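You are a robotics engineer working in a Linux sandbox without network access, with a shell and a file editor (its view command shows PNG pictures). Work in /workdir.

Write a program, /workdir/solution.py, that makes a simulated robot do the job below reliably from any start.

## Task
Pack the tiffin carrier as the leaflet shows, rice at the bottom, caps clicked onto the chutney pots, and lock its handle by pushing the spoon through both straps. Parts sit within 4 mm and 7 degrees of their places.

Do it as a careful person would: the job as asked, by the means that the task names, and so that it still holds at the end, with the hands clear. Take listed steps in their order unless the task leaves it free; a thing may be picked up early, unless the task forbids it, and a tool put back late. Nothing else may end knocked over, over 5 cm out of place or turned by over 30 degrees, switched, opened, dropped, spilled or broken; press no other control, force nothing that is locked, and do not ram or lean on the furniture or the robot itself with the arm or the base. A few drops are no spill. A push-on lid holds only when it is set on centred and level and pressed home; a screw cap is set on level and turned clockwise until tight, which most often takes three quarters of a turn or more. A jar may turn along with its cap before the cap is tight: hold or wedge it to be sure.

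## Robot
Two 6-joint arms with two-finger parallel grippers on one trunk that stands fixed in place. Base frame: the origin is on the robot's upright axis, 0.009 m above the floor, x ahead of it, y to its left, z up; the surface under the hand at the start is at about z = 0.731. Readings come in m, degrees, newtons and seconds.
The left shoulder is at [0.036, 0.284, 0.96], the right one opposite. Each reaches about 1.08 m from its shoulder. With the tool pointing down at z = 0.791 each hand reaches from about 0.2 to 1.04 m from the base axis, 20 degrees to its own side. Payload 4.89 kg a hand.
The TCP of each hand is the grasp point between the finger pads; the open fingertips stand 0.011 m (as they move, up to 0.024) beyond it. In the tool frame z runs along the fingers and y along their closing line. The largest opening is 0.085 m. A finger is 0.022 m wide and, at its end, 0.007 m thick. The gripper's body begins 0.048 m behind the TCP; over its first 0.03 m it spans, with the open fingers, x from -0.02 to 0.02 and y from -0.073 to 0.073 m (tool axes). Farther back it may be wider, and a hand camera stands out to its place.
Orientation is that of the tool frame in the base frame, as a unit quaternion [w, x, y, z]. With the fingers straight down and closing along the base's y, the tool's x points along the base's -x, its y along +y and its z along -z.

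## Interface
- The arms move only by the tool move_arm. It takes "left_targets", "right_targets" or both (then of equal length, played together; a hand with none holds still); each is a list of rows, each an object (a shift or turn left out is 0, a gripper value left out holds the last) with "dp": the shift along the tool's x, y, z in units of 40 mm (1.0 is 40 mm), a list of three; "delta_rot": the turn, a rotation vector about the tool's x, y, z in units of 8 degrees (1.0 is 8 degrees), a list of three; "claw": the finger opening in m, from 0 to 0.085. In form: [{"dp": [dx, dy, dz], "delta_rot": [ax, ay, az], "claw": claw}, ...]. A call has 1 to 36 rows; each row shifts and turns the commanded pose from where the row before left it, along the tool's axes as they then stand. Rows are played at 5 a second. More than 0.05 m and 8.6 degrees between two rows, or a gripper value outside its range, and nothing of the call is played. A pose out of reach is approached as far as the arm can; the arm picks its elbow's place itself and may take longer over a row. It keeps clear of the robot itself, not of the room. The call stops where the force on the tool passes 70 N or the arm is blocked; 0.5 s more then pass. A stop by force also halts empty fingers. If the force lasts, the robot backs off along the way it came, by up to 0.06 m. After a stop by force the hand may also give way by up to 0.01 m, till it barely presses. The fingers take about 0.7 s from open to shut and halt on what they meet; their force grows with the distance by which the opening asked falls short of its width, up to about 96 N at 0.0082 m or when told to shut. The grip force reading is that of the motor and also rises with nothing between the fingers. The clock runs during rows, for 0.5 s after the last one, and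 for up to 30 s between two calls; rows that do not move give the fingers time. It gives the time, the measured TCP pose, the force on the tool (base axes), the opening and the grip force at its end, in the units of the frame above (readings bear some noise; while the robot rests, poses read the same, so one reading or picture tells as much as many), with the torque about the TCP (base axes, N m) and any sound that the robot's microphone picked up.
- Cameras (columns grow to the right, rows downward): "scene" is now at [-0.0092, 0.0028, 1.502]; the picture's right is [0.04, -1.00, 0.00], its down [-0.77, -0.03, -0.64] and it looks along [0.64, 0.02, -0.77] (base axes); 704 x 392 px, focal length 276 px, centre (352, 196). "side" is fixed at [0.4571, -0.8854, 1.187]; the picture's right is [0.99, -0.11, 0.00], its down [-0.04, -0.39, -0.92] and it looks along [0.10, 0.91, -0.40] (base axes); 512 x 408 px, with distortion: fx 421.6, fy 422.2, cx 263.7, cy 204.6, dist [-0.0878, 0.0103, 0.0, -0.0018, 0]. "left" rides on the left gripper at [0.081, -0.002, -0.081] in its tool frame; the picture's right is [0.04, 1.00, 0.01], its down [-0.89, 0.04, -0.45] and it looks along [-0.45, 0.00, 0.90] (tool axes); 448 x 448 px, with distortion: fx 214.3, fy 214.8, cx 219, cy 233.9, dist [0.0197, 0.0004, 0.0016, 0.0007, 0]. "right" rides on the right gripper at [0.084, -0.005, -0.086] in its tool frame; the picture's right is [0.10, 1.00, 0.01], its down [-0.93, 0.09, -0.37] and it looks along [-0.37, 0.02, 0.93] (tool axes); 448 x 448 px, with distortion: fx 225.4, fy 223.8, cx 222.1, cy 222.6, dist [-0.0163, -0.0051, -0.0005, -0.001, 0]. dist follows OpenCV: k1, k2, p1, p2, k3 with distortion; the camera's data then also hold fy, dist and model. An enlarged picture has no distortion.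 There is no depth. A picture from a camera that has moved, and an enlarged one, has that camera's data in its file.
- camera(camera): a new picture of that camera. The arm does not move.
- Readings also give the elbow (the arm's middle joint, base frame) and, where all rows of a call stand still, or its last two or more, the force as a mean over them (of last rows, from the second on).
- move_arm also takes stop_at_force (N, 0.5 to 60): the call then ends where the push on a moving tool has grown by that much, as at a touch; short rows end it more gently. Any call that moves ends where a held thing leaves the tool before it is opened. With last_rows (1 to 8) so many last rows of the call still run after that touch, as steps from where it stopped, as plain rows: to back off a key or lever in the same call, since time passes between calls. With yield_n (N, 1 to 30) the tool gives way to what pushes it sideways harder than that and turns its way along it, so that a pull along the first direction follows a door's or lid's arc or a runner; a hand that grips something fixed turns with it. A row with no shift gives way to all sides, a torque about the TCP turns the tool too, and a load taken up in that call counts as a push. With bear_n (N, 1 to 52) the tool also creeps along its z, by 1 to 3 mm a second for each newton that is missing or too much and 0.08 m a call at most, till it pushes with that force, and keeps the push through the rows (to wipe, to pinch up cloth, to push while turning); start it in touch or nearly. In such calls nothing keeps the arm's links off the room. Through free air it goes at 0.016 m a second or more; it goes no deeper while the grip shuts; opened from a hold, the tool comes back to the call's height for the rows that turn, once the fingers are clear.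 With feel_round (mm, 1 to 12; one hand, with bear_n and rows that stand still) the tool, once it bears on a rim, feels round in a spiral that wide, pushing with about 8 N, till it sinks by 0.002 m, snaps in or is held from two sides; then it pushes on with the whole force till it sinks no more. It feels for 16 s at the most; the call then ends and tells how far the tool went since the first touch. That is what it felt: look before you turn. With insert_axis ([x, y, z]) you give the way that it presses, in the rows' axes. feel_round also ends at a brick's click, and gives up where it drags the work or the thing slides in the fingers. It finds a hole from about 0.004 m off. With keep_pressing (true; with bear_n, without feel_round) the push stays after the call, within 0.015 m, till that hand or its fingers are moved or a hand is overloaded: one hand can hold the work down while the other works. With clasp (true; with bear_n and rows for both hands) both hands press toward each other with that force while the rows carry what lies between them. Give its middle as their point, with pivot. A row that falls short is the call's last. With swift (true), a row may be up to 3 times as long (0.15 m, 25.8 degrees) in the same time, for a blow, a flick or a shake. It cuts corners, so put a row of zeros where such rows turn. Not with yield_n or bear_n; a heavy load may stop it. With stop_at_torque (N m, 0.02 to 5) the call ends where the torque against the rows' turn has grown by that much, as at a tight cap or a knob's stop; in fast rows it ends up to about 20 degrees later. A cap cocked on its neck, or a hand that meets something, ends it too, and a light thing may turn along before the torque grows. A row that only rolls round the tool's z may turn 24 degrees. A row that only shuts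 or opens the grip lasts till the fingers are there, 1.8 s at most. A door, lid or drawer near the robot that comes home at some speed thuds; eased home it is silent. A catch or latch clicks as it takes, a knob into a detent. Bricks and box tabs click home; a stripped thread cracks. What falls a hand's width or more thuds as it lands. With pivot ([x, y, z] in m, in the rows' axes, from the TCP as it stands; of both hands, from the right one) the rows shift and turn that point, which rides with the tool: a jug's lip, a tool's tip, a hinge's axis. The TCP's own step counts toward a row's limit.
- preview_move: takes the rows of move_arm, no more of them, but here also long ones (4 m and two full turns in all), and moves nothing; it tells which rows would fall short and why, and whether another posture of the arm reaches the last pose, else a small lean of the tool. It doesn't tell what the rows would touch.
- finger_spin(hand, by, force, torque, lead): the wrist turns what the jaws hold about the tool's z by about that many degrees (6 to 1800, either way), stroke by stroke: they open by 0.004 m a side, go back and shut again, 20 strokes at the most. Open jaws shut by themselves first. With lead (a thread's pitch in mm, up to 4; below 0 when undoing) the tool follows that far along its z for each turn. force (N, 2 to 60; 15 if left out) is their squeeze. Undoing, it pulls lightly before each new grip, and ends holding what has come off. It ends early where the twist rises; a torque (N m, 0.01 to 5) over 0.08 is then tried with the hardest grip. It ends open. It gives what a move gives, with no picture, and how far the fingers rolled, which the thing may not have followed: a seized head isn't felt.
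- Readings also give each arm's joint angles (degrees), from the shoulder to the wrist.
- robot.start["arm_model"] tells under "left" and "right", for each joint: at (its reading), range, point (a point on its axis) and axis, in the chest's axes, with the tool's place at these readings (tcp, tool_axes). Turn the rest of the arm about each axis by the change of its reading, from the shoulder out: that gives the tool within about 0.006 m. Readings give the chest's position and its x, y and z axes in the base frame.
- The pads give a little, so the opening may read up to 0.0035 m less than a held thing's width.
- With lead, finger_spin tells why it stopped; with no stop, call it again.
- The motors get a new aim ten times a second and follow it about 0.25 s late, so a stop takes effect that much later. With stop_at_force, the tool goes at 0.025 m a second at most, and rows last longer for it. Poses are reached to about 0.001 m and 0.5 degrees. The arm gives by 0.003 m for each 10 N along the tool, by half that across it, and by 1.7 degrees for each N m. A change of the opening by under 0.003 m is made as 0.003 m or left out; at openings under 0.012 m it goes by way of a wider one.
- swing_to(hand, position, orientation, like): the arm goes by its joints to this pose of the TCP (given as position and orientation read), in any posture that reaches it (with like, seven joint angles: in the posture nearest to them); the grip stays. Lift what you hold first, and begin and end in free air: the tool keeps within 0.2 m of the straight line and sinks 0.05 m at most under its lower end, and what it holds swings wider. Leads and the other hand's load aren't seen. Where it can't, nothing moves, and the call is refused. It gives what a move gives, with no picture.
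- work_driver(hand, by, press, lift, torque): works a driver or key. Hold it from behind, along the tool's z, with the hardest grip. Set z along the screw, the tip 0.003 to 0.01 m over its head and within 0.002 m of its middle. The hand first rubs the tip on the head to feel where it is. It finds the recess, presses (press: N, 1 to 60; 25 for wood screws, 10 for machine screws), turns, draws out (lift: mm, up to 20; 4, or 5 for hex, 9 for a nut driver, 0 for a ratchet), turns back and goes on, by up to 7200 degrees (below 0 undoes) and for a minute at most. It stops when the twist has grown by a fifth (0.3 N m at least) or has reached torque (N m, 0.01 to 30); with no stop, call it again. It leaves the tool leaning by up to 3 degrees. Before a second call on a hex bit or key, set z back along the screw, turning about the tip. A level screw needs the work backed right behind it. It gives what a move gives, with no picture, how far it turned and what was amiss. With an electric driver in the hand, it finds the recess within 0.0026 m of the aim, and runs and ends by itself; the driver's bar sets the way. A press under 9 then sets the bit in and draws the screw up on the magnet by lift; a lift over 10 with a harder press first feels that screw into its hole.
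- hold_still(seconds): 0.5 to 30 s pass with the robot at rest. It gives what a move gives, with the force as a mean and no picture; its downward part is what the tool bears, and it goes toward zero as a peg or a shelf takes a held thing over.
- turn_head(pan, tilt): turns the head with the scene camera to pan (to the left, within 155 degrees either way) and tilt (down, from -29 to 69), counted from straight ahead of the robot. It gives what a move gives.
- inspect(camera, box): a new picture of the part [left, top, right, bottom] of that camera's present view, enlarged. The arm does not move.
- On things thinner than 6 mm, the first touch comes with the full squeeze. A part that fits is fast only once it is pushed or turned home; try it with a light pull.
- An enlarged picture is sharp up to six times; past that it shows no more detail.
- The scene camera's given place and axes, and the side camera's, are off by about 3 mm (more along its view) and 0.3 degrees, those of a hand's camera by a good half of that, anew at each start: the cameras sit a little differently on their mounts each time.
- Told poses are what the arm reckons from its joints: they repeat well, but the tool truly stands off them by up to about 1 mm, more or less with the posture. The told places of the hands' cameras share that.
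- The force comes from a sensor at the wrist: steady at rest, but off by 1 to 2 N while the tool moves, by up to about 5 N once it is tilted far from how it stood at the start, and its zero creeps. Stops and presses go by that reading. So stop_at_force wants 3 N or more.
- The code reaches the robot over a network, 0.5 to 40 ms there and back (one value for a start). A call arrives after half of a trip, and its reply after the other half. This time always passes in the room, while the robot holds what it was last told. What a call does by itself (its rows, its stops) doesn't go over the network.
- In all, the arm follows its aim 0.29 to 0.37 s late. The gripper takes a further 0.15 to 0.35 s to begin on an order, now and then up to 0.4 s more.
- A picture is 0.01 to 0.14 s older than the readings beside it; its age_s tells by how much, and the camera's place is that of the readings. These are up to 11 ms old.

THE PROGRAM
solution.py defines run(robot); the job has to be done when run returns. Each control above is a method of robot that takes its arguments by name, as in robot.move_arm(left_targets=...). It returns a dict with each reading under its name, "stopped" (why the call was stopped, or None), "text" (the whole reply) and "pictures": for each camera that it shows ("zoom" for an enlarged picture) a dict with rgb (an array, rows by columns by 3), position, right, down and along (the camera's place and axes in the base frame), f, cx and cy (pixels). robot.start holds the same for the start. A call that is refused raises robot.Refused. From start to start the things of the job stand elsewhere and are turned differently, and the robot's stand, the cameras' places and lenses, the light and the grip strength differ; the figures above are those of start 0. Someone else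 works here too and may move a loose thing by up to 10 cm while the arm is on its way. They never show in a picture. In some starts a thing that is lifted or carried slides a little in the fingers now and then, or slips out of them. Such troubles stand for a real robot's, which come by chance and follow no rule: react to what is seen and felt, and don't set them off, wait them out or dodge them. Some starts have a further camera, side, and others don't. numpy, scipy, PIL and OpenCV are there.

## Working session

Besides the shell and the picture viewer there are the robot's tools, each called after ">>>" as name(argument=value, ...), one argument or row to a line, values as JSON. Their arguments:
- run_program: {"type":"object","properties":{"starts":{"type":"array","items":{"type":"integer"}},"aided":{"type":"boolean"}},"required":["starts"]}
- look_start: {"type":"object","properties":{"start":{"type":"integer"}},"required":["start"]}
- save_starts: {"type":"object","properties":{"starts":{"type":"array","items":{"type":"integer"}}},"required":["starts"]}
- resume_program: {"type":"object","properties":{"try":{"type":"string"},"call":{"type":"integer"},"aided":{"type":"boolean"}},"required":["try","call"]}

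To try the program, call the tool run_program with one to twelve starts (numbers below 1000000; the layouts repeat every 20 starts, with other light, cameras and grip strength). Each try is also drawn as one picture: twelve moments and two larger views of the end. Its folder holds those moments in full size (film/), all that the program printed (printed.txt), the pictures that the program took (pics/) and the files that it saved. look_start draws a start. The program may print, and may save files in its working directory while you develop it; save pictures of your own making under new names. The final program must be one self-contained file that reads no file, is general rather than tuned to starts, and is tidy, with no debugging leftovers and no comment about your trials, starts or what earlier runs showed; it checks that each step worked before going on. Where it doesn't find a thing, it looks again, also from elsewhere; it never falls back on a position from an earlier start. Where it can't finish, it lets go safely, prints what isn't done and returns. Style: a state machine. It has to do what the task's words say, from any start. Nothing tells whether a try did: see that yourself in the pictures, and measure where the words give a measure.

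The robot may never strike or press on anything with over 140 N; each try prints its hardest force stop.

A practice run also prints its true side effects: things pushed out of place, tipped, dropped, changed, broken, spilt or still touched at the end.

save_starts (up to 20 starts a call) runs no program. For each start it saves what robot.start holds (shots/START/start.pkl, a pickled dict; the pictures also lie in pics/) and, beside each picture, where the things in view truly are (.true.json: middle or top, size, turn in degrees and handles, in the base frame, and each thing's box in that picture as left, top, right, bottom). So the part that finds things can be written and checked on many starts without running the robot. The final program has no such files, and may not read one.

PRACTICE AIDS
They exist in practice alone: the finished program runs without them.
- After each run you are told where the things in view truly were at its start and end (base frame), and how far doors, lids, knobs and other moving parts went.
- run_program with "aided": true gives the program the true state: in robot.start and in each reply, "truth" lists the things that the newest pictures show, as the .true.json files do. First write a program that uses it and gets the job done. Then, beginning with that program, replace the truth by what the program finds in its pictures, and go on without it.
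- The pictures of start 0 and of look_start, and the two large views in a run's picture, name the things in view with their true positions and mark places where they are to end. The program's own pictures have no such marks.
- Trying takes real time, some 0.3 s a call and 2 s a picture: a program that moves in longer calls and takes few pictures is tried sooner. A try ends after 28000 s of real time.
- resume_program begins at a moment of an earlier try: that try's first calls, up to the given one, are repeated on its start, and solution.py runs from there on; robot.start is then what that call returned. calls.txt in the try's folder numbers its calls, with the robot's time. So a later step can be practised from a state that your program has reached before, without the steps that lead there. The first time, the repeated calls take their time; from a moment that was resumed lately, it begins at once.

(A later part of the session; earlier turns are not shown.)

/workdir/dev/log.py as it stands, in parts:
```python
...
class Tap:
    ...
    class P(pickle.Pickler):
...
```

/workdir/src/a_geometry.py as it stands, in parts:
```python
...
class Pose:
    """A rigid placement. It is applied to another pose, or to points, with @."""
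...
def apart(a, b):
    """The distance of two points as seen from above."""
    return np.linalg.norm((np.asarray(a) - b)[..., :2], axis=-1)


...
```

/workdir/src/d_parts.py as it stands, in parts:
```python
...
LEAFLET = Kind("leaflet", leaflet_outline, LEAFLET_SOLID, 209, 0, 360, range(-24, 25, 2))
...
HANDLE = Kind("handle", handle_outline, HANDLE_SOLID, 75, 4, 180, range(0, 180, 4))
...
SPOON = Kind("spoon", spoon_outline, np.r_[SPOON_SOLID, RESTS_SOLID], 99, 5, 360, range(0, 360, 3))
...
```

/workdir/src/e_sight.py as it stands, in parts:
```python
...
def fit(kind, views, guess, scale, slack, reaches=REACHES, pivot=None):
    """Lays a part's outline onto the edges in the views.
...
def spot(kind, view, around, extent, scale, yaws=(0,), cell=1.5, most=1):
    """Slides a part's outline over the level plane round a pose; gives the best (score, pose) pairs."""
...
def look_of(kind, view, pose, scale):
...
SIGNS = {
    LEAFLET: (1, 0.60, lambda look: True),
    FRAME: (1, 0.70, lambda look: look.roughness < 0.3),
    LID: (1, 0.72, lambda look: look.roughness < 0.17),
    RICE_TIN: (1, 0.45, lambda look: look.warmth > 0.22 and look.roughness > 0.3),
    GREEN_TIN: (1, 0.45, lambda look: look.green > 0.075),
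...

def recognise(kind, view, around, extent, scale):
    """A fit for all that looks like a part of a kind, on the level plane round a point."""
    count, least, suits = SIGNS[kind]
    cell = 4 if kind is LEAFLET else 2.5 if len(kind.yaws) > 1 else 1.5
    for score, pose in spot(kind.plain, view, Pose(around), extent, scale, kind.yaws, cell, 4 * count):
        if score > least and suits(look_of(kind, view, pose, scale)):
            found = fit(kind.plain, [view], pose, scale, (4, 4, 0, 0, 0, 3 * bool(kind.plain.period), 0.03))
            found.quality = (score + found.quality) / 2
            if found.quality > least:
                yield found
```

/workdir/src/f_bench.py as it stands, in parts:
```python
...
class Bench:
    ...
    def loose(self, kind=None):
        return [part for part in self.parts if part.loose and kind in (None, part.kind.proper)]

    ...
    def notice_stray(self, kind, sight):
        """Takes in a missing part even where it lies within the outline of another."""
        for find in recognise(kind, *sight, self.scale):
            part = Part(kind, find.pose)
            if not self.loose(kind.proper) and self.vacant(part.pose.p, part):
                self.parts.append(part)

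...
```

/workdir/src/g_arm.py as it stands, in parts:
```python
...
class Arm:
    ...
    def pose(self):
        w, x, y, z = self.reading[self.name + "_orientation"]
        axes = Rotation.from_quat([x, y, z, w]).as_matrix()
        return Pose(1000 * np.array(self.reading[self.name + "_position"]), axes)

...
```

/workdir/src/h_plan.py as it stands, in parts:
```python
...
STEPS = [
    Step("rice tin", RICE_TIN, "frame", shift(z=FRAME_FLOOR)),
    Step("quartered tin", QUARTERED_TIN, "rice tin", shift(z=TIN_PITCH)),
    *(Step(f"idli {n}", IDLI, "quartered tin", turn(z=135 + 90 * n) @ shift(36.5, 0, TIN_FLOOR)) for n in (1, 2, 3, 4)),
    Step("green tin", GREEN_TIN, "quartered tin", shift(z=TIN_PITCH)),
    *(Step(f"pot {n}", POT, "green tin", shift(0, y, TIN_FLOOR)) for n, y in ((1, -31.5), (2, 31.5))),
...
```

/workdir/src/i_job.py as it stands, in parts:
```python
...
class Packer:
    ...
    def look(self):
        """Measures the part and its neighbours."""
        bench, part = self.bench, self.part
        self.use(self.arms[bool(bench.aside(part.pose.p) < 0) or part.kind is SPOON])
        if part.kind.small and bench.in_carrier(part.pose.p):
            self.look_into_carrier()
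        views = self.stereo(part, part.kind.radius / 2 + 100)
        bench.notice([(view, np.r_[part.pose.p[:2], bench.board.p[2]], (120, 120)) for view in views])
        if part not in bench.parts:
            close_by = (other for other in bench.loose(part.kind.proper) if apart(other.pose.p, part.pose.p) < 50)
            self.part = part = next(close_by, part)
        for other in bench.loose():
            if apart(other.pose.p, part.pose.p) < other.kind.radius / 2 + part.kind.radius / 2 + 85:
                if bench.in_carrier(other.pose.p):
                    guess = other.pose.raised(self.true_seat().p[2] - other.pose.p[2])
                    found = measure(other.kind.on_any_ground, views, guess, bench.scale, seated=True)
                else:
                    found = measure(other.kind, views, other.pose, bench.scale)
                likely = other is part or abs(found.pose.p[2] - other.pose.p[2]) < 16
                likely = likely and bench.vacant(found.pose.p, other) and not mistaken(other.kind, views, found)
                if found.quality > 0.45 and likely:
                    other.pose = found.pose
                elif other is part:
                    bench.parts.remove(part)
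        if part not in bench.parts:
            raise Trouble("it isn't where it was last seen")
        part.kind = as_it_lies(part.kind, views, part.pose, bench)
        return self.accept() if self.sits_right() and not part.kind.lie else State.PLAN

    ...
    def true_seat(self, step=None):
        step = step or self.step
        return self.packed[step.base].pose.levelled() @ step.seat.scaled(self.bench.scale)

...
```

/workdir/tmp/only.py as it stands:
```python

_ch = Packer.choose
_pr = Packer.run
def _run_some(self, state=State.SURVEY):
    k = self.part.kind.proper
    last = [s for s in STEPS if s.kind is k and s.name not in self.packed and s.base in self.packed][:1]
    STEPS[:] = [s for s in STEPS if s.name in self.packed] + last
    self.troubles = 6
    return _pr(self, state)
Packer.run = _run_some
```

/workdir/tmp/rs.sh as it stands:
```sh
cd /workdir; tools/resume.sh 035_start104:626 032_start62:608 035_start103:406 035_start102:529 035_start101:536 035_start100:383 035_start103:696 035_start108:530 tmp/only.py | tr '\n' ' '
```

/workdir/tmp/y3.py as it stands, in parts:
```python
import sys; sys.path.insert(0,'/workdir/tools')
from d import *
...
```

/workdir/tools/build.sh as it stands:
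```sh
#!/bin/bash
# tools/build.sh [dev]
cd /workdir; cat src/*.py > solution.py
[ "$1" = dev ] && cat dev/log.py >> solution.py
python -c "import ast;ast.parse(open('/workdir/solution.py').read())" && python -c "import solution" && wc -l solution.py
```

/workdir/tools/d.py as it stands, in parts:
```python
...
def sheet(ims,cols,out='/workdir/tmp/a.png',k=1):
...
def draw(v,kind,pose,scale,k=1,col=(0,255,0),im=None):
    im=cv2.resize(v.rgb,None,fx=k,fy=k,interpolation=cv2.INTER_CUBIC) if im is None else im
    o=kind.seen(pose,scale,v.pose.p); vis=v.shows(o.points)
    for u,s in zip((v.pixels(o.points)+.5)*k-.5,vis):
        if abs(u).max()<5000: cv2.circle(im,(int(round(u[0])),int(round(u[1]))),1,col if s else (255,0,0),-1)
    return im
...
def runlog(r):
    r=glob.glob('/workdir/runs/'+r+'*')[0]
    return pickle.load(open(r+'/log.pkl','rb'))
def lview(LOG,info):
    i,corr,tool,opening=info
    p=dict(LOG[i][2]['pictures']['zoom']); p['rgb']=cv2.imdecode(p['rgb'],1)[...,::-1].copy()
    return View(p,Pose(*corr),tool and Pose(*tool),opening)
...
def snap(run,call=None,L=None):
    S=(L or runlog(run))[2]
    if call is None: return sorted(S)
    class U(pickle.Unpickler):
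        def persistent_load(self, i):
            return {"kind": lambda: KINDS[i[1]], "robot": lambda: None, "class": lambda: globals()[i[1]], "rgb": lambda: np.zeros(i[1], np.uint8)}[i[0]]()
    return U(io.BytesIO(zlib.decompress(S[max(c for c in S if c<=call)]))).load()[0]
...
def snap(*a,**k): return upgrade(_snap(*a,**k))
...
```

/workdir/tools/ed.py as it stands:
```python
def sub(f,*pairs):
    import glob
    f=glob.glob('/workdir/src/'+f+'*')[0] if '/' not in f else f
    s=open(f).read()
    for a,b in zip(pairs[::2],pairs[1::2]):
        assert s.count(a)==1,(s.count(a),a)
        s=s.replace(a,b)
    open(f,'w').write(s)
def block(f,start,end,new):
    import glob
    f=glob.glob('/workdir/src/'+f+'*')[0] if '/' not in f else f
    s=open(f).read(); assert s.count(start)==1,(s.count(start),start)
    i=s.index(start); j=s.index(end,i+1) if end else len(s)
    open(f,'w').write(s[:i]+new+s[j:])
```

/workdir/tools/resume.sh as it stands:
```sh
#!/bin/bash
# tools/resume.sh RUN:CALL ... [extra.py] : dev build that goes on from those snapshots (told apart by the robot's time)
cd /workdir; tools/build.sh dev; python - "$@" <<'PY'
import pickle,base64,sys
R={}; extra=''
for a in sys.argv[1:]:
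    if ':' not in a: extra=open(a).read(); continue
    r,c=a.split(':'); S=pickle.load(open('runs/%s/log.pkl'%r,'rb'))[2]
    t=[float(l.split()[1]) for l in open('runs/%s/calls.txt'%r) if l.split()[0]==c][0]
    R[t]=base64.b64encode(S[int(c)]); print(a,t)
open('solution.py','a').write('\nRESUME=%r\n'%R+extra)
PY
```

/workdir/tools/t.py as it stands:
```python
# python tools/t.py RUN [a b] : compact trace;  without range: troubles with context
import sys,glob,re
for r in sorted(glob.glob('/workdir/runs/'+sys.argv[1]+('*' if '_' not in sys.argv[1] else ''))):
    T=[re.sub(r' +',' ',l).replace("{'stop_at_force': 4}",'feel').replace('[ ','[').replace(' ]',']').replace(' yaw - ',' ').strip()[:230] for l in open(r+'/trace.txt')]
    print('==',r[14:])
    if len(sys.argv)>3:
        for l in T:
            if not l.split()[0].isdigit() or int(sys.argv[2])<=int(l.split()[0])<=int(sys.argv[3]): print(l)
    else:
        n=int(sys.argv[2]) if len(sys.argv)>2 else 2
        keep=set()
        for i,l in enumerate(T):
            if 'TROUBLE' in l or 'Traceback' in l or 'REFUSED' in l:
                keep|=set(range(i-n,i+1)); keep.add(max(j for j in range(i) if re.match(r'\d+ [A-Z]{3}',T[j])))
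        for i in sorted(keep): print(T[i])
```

```bash
cd /workdir && python - <<'E'
import sys; sys.path.insert(0,'/workdir/tools')
from ed import *
sub('i_','''(120, 120)) for view in views])
''','''(120, 120)) for view in views])
        if part not in bench.parts:
            close_by = (other for other in bench.loose(part.kind.proper) if apart(other.pose.p, part.pose.p) < 50)
            self.part = part = next(close_by, part)
''')
E
sh tmp/rs.sh
```

```text
2194 solution.py 035_start104:626 1058.5 032_start62:608 1079.5 035_start103:406 755.4 035_start102:529 955.0 035_start101:536 979.6 035_start100:383 719.8 035_start103:696 1133.5 035_start108:530 983.8 
```

>>> resume_program(
  try="035_start102",
  call=529,
  aided=true,
)

```text
start 102: the program ran to its end; ended at 1116 s after 91 calls; force stops 0; side effects: none; picture: runs/044_start102/film.png
truly, at the start (base frame, m): lemon rice tin middle [0.495, 0.153, 0.768], turned 82.0 degrees; quartered tiffin tin middle [0.475, -0.233, 0.768], turned 64.0 degrees; green lined tiffin tin middle [0.668, 0.16, 0.768], turned 144.0 degrees; small idli middle [0.442, 0.345, 0.756], turned -31.0 degrees; small idli middle [0.527, 0.361, 0.75], turned -15.0 degrees; small idli middle [0.635, 0.369, 0.745], turned -146.0 degrees; small idli middle [0.727, 0.318, 0.756], turned 69.0 degrees; chutney pot middle [0.439, -0.348, 0.759], turned 17.0 degrees; laddu middle [0.58, 0.091, 0.761], turned 0.0 degrees; chutney pot middle [0.579, -0.336, 0.759], turned -58.0 degrees; laddu middle [0.573, -0.129, 0.761], turned -75.0 degrees; tiffin lid middle [0.642, -0.212, 0.754], turned -21.0 degrees; tiffin carrier handle middle [0.517, -0.04, 0.772], turned 105.0 degrees; long locking spoon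 middle [0.45, -0.019, 0.758], turned -93.0 degrees; blue pot cap middle [0.52, -0.345, 0.751], turned 137.0 degrees; blue pot cap middle [0.774, -0.371, 0.739], turned -42.0 degrees
truly, at the end (base frame, m): lemon rice tin middle [0.632, -0.03, 0.772], turned 86.0 degrees; quartered tiffin tin middle [0.632, -0.031, 0.815], turned 86.0 degrees; green lined tiffin tin middle [0.633, -0.031, 0.858], turned 86.0 degrees; small idli middle [0.442, 0.345, 0.756], turned -31.0 degrees; small idli middle [0.527, 0.362, 0.75], turned -14.0 degrees; small idli middle [0.635, 0.369, 0.745], turned -146.0 degrees; small idli middle [0.727, 0.318, 0.756], turned 69.0 degrees; laddu middle [0.58, 0.091, 0.761], turned 0.0 degrees; laddu middle [0.573, -0.128, 0.761], turned -75.0 degrees; tiffin lid middle [0.634, -0.032, 0.886], turned 1.0 degrees; tiffin carrier handle middle [0.632, -0.031, 0.922], turned -94.0 degrees; long locking spoon middle [0.45, -0.019, 0.758], turned -93.0 degrees
handle: it isn't where it was last seen
handle: it isn't where it was last seen
handle: it isn't where it was last seen
handle: it isn't where it was last seen
handle: it has turned in the fingers
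The tiffin carrier is packed and locked.
real 139 s, cpu 15 s, calls 92
```

```bash
cd /workdir; python tools/t.py 044_start102 5 92 | grep -v -E "laddu|spoon| [lr] " | cut -c1-150 | head -50
```

```text
== 044_start102
5 #1 look handle q 0.12 [578.3 29.3 761.5] d [-1.9 3.6 15.6] yaw 83.2 tilt 0.0 | err [97.3 -115.7 17.] yaw -60.8 tilt* 180
5 !! TROUBLE it isn't where it was last seen
5 RECOVER handle
5 SEARCH handle
12 parts 8
12 LOOK handle left
16 #4 look handle q 0.70 [480.6 145.1 795.] d [15.4 19.1 49.] yaw 144.3 tilt 0.0 | err [-0.4 0.1 50.5] yaw 0.3 tilt* 180
16 !! TROUBLE it isn't where it was last seen
16 RECOVER handle
16 LOOK handle left
20 #7 look handle q 0.29 [478.2 145. 777.4] d [13.1 19. 31.5] yaw 144.3 tilt 0.0 | err [-2.8 -0. 32.9] yaw 0.3 tilt* 180
20 !! TROUBLE it isn't where it was last seen
20 RECOVER handle
20 SEARCH handle
27 parts 8
27 LOOK handle left
31 #9 look handle q 0.71 [480.7 145.4 794.3] d [21.3 7.8 48.4] yaw 144.4 tilt 0.0 | err [-0.3 0.4 49.8] yaw 0.4 tilt* 180
31 #10 look idli q 0.13 [528.3 121.5 782.1] d [-6. -6.2 36.2] yaw 0.0 tilt 0.0 | err [86.3 -223.5 36.6] tilt* 0
31 !! TROUBLE it isn't where it was last seen
31 RECOVER handle
31 LOOK handle left
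35 #13 look handle q 0.70 [480.7 145.3 794.8] d [21.2 7.8 48.8] yaw 144.4 tilt 0.0 | err [-0.3 0.3 50.3] yaw 0.4 tilt* 180
35 PLAN handle
35 cost 0.13 [480.7 145.3 811.9] yaw -36 pitch -0.0 roll 0.0 way [0. 0. 45.] cpu 1.0
35 TAKE handle left
38 #14 take UPTURNED_HANDLE q 0.94 [480.3 145.3 795.] d [-0.4 -0.1 0.2] yaw 144.4 tilt 0.0 | err [-0.7 0.3 50.5] yaw 0.4 tilt* 180
44 #15 measure_load UPTURNED_HANDLE q 0.87 [480.8 145.2 839.7] d [-0.2 -0.2 0.1] yaw 144.4 tilt 0.6 | err [-1.1 -0. 50.2] yaw 0.4 tilt* 180
45 HAND_OVER handle
48 #16 measure_load UPTURNED_HANDLE q 0.87 [516.8 -28.4 1026.9] d [-0.3 0.6 0.3] yaw -149.6 tilt 70.2 | err [35.7 31.1 18.2] yaw 17.4 tilt* 111
60 #17 measure_load handle q 0.89 [421.7 -88.8 1008.4] d [0.2 -0.2 0.1] yaw 42.7 tilt 45.1 | err [-0.6 0.1 0.8] yaw -0.3 tilt* 46
60 AIM handle
65 #18 measure_load handle q 0.85 [711.4 29.3 952.] d [0.1 0.5 -2.5] yaw 86.4 tilt 15.5 | err [-1.3 0.6 1.5] yaw -0.6 tilt* 16
65 #19 remeasure straps q 0.64 [630.1 -30.9 745.9] d [-1.5 -0.2 0.] yaw 87.6 tilt 0.0 | err [-1.9 0.1 0.9] yaw 1.6 tilt* 0
65 cost 0.10 [631.5 -9.3 956.7] yaw 88 pitch 46.2 roll -0.3 way [0. 0. 30.6] cpu 0.1
65 PLACE handle
69 #20 measure_load handle q 0.89 [630.4 -26.1 925.2] d [0.6 4.8 -1.] yaw 87.5 tilt 6.1 | err [-0.7 2. 8.5] yaw 0.5 tilt* 4
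69 !! TROUBLE it has turned in the fingers
69 RECOVER handle
70 #21 measure_load handle q 0.91 [630.5 -26.1 925.1] d [0. -0. -0.1] yaw 87.5 tilt 6.1 | err [-0.7 2. 8.4] yaw 0.5 tilt* 4
72 AIM handle
77 #22 measure_load handle q 0.95 [693.5 9.8 957.2] d [-0. 0. 0.3] yaw 87.3 tilt 14.9 | err [-2.1 1.5 8.7] yaw -0.7 tilt* 14
77 #23 remeasure straps q 0.86 [631.4 -29. 745.9] d [1.3 1.9 0.] yaw 86.0 tilt 0.1 | err [-0.6 0. 0.9] yaw 0.0 tilt* 0
77 cost 0.10 [633.3 -6. 955.5] yaw 86 pitch 52.0 roll -0.1 way [0. 0. 30.6] cpu 0.1
77 PLACE handle
81 #24 measure_load handle q 0.89 [631.7 -28.1 925.5] d [0. 0.4 -0.2] yaw 86.2 tilt 0.6 | err [-0.3 2.6 8.] yaw 0.2 tilt* 1
86 CHECK handle
90 #25 check handle q 0.73 [632.2 -30.6 895.6] d [0.9 -1.6 -0.] yaw 86.1 tilt 0.0 | err [0.2 0.4 1.1] yaw 0.1 tilt* 0
90 FINISH None
```

>>> resume_program(
  try="035_start100",
  call=383,
  aided=true,
)

```text
start 100: the program ran to its end; ended at 869 s after 87 calls; force stops 0; side effects: none; picture: runs/045_start100/film.png
truly, at the start (base frame, m): lemon rice tin middle [0.543, 0.198, 0.765], turned 90.0 degrees; quartered tiffin tin middle [0.547, -0.186, 0.765], turned 28.0 degrees; green lined tiffin tin middle [0.72, 0.208, 0.765], turned 128.0 degrees; small idli middle [0.508, -0.338, 0.753], turned -135.0 degrees; small idli middle [0.495, 0.426, 0.742], turned -145.0 degrees; small idli middle [0.628, 0.366, 0.753], turned -174.0 degrees; small idli middle [0.794, 0.385, 0.745], turned 47.0 degrees; chutney pot middle [0.681, 0.393, 0.756], turned 78.0 degrees; laddu middle [0.62, 0.147, 0.758], turned 24.0 degrees; chutney pot middle [0.681, -0.282, 0.756], turned -163.0 degrees; laddu middle [0.646, -0.072, 0.758], turned -7.0 degrees; tiffin lid middle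 [0.711, -0.173, 0.751], turned -32.0 degrees; tiffin carrier handle middle [0.578, 0.012, 0.77], turned -68.0 degrees; long locking spoon middle [0.511, 0.02, 0.755], turned -88.0 degrees; blue pot cap middle [0.616, -0.292, 0.748], turned 21.0 degrees; blue pot cap middle [0.801, -0.325, 0.744], turned -16.0 degrees
truly, at the end (base frame, m): lemon rice tin middle [0.695, 0.031, 0.769], turned 92.0 degrees; quartered tiffin tin middle [0.695, 0.031, 0.812], turned 92.0 degrees; green lined tiffin tin middle [0.696, 0.032, 0.855], turned 92.0 degrees; small idli middle [0.508, -0.338, 0.753], turned -135.0 degrees; small idli middle [0.495, 0.426, 0.742], turned -145.0 degrees; small idli middle [0.628, 0.366, 0.753], turned -174.0 degrees; small idli middle [0.794, 0.385, 0.745], turned 47.0 degrees; chutney pot middle [0.729, 0.034, 0.849], turned 82.0 degrees; laddu middle [0.596, 0.194, 0.758], turned 17.0 degrees; chutney pot middle [0.666, 0.031, 0.849], turned -73.0 degrees; laddu middle [0.646, -0.071, 0.758], turned -7.0 degrees; tiffin lid middle [0.711, -0.173, 0.751], turned -32.0 degrees; tiffin carrier handle middle [0.578, 0.012, 0.77], turned -68.0 degrees; long locking spoon middle [0.511, 0.02, 0.755], turned -88.0 degrees; blue pot cap middle [0.666, 0.031, 0.862], turned -141.0 degrees; blue pot cap middle [0.729, 0.034, 0.862], turned 3.0 degrees
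cap 2: it isn't where it was last seen
The tiffin carrier is packed and locked.
real 121 s, cpu 12 s, calls 88
```

```bash
cd /workdir && sed -i 's/if apart(other.pose.p, part.pose.p) < 50)/if apart(other.pose.p, part.pose.p) < 80)/' src/i_job.py && sh tmp/rs.sh
```

```text
2194 solution.py 035_start104:626 1058.5 032_start62:608 1079.5 035_start103:406 755.4 035_start102:529 955.0 035_start101:536 979.6 035_start100:383 719.8 035_start103:696 1133.5 035_start108:530 983.8 
```

>>> resume_program(
  try="035_start108",
  call=530,
  aided=true,
)

```text
start 108: the program ran to its end; ended at 1246 s after 181 calls; force stops 0; side effects: none; picture: runs/046_start108/film.png
truly, at the start (base frame, m): lemon rice tin middle [0.457, -0.111, 0.78], turned 111.0 degrees; quartered tiffin tin middle [0.419, 0.287, 0.78], turned -82.0 degrees; green lined tiffin tin middle [0.62, 0.332, 0.78], turned 129.0 degrees; small idli middle [0.437, 0.509, 0.756], turned -81.0 degrees; small idli middle [0.5, 0.474, 0.767], turned -115.0 degrees; small idli middle [0.616, 0.51, 0.759], turned -36.0 degrees; small idli middle [0.437, -0.269, 0.767], turned -30.0 degrees; chutney pot middle [0.421, 0.411, 0.77], turned 77.0 degrees; laddu middle [0.554, 0.204, 0.772], turned -47.0 degrees; chutney pot middle [0.625, -0.204, 0.77], turned -133.0 degrees; laddu middle [0.552, 0.009, 0.772], turned -86.0 degrees; tiffin lid middle [0.621, -0.068, 0.765], turned -53.0 degrees; tiffin carrier handle middle [0.471, 0.087, 0.784], turned -83.0 degrees; long locking spoon middle [0.417, 0.097, 0.77], turned -86.0 degrees; blue pot cap middle [0.505, -0.22, 0.762], turned -160.0 degrees; blue pot cap middle [0.69, -0.317, 0.751], turned -21.0 degrees
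truly, at the end (base frame, m): lemon rice tin middle [0.604, 0.111, 0.784], turned 92.0 degrees; quartered tiffin tin middle [0.605, 0.112, 0.827], turned -87.0 degrees; green lined tiffin tin middle [0.604, 0.111, 0.871], turned 93.0 degrees; small idli middle [0.437, 0.509, 0.756], turned -81.0 degrees; small idli middle [0.5, 0.474, 0.767], turned -115.0 degrees; small idli middle [0.616, 0.511, 0.759], turned -36.0 degrees; small idli middle [0.437, -0.269, 0.767], turned -30.0 degrees; chutney pot middle [0.572, 0.109, 0.865], turned -150.0 degrees; laddu middle [0.554, 0.204, 0.772], turned -47.0 degrees; chutney pot middle [0.637, 0.112, 0.865], turned -11.0 degrees; laddu middle [0.552, 0.009, 0.772], turned -86.0 degrees; tiffin lid middle [0.605, 0.11, 0.9], turned -34.0 degrees; tiffin carrier handle middle [0.615, 0.112, 0.943], turned -93.0 degrees; long locking spoon middle [0.417, 0.097, 0.77], turned -86.0 degrees; blue pot cap middle [0.637, 0.112, 0.878], turned -157.0 degrees; blue pot cap middle [0.572, 0.109, 0.878], turned 44.0 degrees
handle: it isn't where it was last seen
handle: it is nowhere to be seen
handle: it is nowhere to be seen
handle: it is nowhere to be seen
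handle: it is nowhere to be seen
handle: it is nowhere to be seen
Not done: handle
real 194 s, cpu 45 s, calls 182
```

```bash
cd /workdir && python tools/t.py 046_start108 0 50 | grep -v -E "laddu|spoon| [lr] " | cut -c1-150 | head; python - <<'E'
import sys; sys.path.insert(0,'/workdir/tools')
from d import *
L=runlog('046_start108'); print(sorted(L[2])); 
c=sorted(L[2])[2]; P=snap('046_start108',c,L); b=P.bench
i=max(i for i in range(c+1) if L[0][i][0]=='inspect'); arm=P.arm
v=lview(L[0],(i,(arm.camera.correction.p,arm.camera.correction.axes),(arm.pose.p,arm.pose.axes),arm.opening))
st=[s for s in STEPS if s.name=='handle'][0]
place=np.r_[b.board.p[:2],P.true_seat(st).p[2]+5]
ims=[]
for sc,p in spot(HANDLE,v,Pose(place),(70,90),b.scale,HANDLE.yaws,2.5,2): print(sc,p.p,p.yaw); ims.append(draw(v,HANDLE,p,b.scale,1))
for sc,p in spot(HANDLE.on_any_ground,v,Pose(place),(70,90),b.scale,HANDLE.yaws,2.5,2): print(sc,p.p,p.yaw)
print([t for t in L[0][i][2]['truth'] if 'handle' in t['name']])
sheet([v.rgb]+ims[:1],2)
E
```

```text
== 046_start108
0 LOOK handle right
4 #0 look handle q 0.09 [655.7 70.2 799.5] d [-2.9 5.8 41.9] yaw 88.3 tilt 0.0 | err [40.7 -41.8 -115.5] yaw 1.3 tilt* 15
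4 !! TROUBLE it isn't where it was last seen
4 RECOVER handle
4 SEARCH handle
40 !! TROUBLE it is nowhere to be seen
40 parts 7
40 RECOVER handle
40 SEARCH handle
[0, 4, 40, 75, 110, 145]
0.5251290202140808 [623.53  84.63 915.02] 72.0
0.4990200400352478 [631.03 102.13 915.02] 72.0
0.5382720232009888 [613.53  99.63 915.02] 88.0
0.30912867188453674 [616.03 152.13 915.02] 88.0
[{'name': 'tiffin carrier handle', 'centre': [0.615, 0.112, 0.943], 'size': [0.149, 0.027, 0.056], 'yaw': -93.0, 'tilt': 15, 'foot_top_z': [0.896, 0.989]}]
```

View /workdir/tmp/a.png

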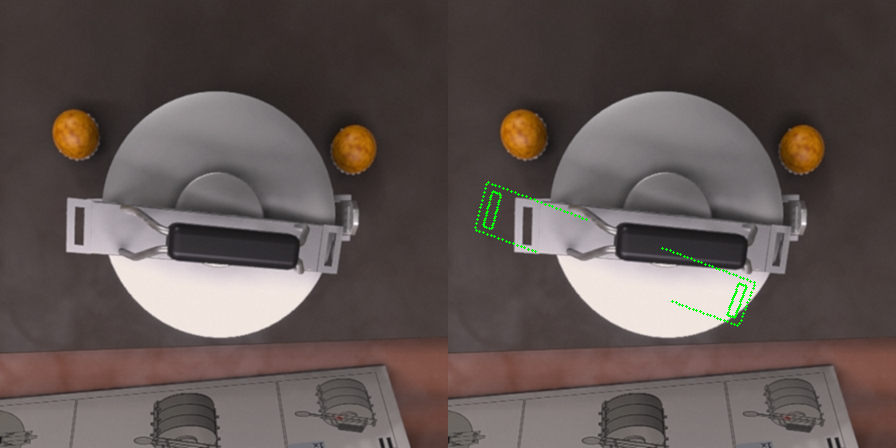

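```bash
cd /workdir && python - <<'E'
import sys; sys.path.insert(0,'/workdir/tools')
from ed import *
block('e_','def recognise(',None,'''def recognise(kind, view, around, extent, scale, on_steel=False):
    """A fit for all that looks like a part of a kind, on the level plane round a point."""
    (count, least, suits), sought = SIGNS[kind], kind.plain
    if on_steel:
        sought, least = sought.on_any_ground, 0.65 * least
    cell = 4 if kind is LEAFLET else 2.5 if len(kind.yaws) > 1 else 1.5
    for score, pose in spot(sought, view, Pose(around), extent, scale, kind.yaws, cell, 4 * count):
        if score > least and suits(look_of(kind, view, pose, scale)):
            found = fit(sought, [view], pose, scale, (4, 4, 0, 0, 0, 3 * bool(sought.period), 0.03))
            found.quality = (score + found.quality) / 2
            if found.quality > least:
                yield found
''')
sub('f_','''        for find in recognise(kind, *sight, self.scale):
''','''        for find in recognise(kind, *sight, self.scale, on_steel=kind in (HANDLE, SPOON)):
''')
E
sh tmp/rs.sh
```

```text
2196 solution.py 035_start104:626 1058.5 032_start62:608 1079.5 035_start103:406 755.4 035_start102:529 955.0 035_start101:536 979.6 035_start100:383 719.8 035_start103:696 1133.5 035_start108:530 983.8 
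```

>>> resume_program(
  try="035_start108",
  call=530,
  aided=true,
)

```text
start 108: the program ran to its end; ended at 1190 s after 127 calls; force stops 0; side effects: none; picture: runs/047_start108/film.png
truly, at the start (base frame, m): lemon rice tin middle [0.457, -0.111, 0.78], turned 111.0 degrees; quartered tiffin tin middle [0.419, 0.287, 0.78], turned -82.0 degrees; green lined tiffin tin middle [0.62, 0.332, 0.78], turned 129.0 degrees; small idli middle [0.437, 0.509, 0.756], turned -81.0 degrees; small idli middle [0.5, 0.474, 0.767], turned -115.0 degrees; small idli middle [0.616, 0.51, 0.759], turned -36.0 degrees; small idli middle [0.437, -0.269, 0.767], turned -30.0 degrees; chutney pot middle [0.421, 0.411, 0.77], turned 77.0 degrees; laddu middle [0.554, 0.204, 0.772], turned -47.0 degrees; chutney pot middle [0.625, -0.204, 0.77], turned -133.0 degrees; laddu middle [0.552, 0.009, 0.772], turned -86.0 degrees; tiffin lid middle [0.621, -0.068, 0.765], turned -53.0 degrees; tiffin carrier handle middle [0.471, 0.087, 0.784], turned -83.0 degrees; long locking spoon middle [0.417, 0.097, 0.77], turned -86.0 degrees; blue pot cap middle [0.505, -0.22, 0.762], turned -160.0 degrees; blue pot cap middle [0.69, -0.317, 0.751], turned -21.0 degrees
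truly, at the end (base frame, m): lemon rice tin middle [0.604, 0.114, 0.784], turned 92.0 degrees; quartered tiffin tin middle [0.604, 0.114, 0.827], turned -86.0 degrees; green lined tiffin tin middle [0.604, 0.113, 0.871], turned 93.0 degrees; small idli middle [0.437, 0.509, 0.756], turned -81.0 degrees; small idli middle [0.5, 0.474, 0.767], turned -115.0 degrees; small idli middle [0.616, 0.511, 0.759], turned -36.0 degrees; small idli middle [0.437, -0.269, 0.767], turned -30.0 degrees; laddu middle [0.554, 0.204, 0.772], turned -47.0 degrees; laddu middle [0.552, 0.009, 0.772], turned -86.0 degrees; tiffin lid middle [0.604, 0.112, 0.9], turned -35.0 degrees; tiffin carrier handle middle [0.603, 0.115, 0.936], turned -87.0 degrees; long locking spoon middle [0.417, 0.097, 0.77], turned -86.0 degrees
handle: it isn't where it was last seen
handle: it has moved
handle: it isn't where it was last seen
The tiffin carrier is packed and locked.
real 165 s, cpu 24 s, calls 128
```

>>> resume_program(
  try="035_start103",
  call=696,
  aided=true,
)

```text
start 103: the program ran to its end; ended at 1267 s after 85 calls; force stops 0; side effects: none; picture: runs/048_start103/film.png
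truly, at the start (base frame, m): lemon rice tin middle [0.48, 0.201, 0.774], turned -151.0 degrees; quartered tiffin tin middle [0.641, 0.242, 0.774], turned -109.0 degrees; green lined tiffin tin middle [0.511, -0.198, 0.774], turned 35.0 degrees; small idli middle [0.659, -0.3, 0.761], turned 7.0 degrees; small idli middle [0.468, 0.419, 0.749], turned 98.0 degrees; small idli middle [0.584, 0.422, 0.754], turned 77.0 degrees; small idli middle [0.722, 0.389, 0.753], turned 40.0 degrees; chutney pot middle [0.461, -0.324, 0.764], turned 85.0 degrees; laddu middle [0.56, 0.111, 0.766], turned 169.0 degrees; chutney pot middle [0.406, 0.358, 0.764], turned 147.0 degrees; laddu middle [0.397, 0.034, 0.755], turned -111.0 degrees; tiffin lid middle [0.673, -0.174, 0.759], turned 82.0 degrees; tiffin carrier handle middle [0.508, 0.005, 0.778], turned -89.0 degrees; long locking spoon middle [0.462, 0.012, 0.763], turned -87.0 degrees; blue pot cap middle [0.574, -0.292, 0.756], turned 33.0 degrees; blue pot cap middle [0.797, -0.379, 0.744], turned -91.0 degrees
truly, at the end (base frame, m): lemon rice tin middle [0.643, 0.032, 0.777], turned -83.0 degrees; quartered tiffin tin middle [0.643, 0.03, 0.821], turned -83.0 degrees; green lined tiffin tin middle [0.642, 0.029, 0.864], turned 97.0 degrees; small idli middle [0.659, -0.3, 0.761], turned 7.0 degrees; small idli middle [0.468, 0.419, 0.749], turned 98.0 degrees; small idli middle [0.584, 0.424, 0.753], turned 78.0 degrees; small idli middle [0.723, 0.389, 0.753], turned 39.0 degrees; chutney pot middle [0.61, 0.024, 0.859], turned 152.0 degrees; laddu middle [0.56, 0.111, 0.766], turned 169.0 degrees; chutney pot middle [0.674, 0.032, 0.859], turned 171.0 degrees; laddu middle [0.397, 0.034, 0.755], turned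 -111.0 degrees; tiffin lid middle [0.642, 0.029, 0.893], turned 94.0 degrees; tiffin carrier handle middle [0.508, 0.005, 0.778], turned -89.0 degrees; long locking spoon middle [0.462, 0.012, 0.763], turned -87.0 degrees; blue pot cap middle [0.674, 0.032, 0.872], turned 27.0 degrees; blue pot cap middle [0.474, 0.202, 0.756], turned 97.0 degrees
lid: it isn't where it was last seen
The tiffin carrier is packed and locked.
real 117 s, cpu 13 s, calls 86
```

```bash
cd /workdir; tools/build.sh dev
```

```text
2196 solution.py
```

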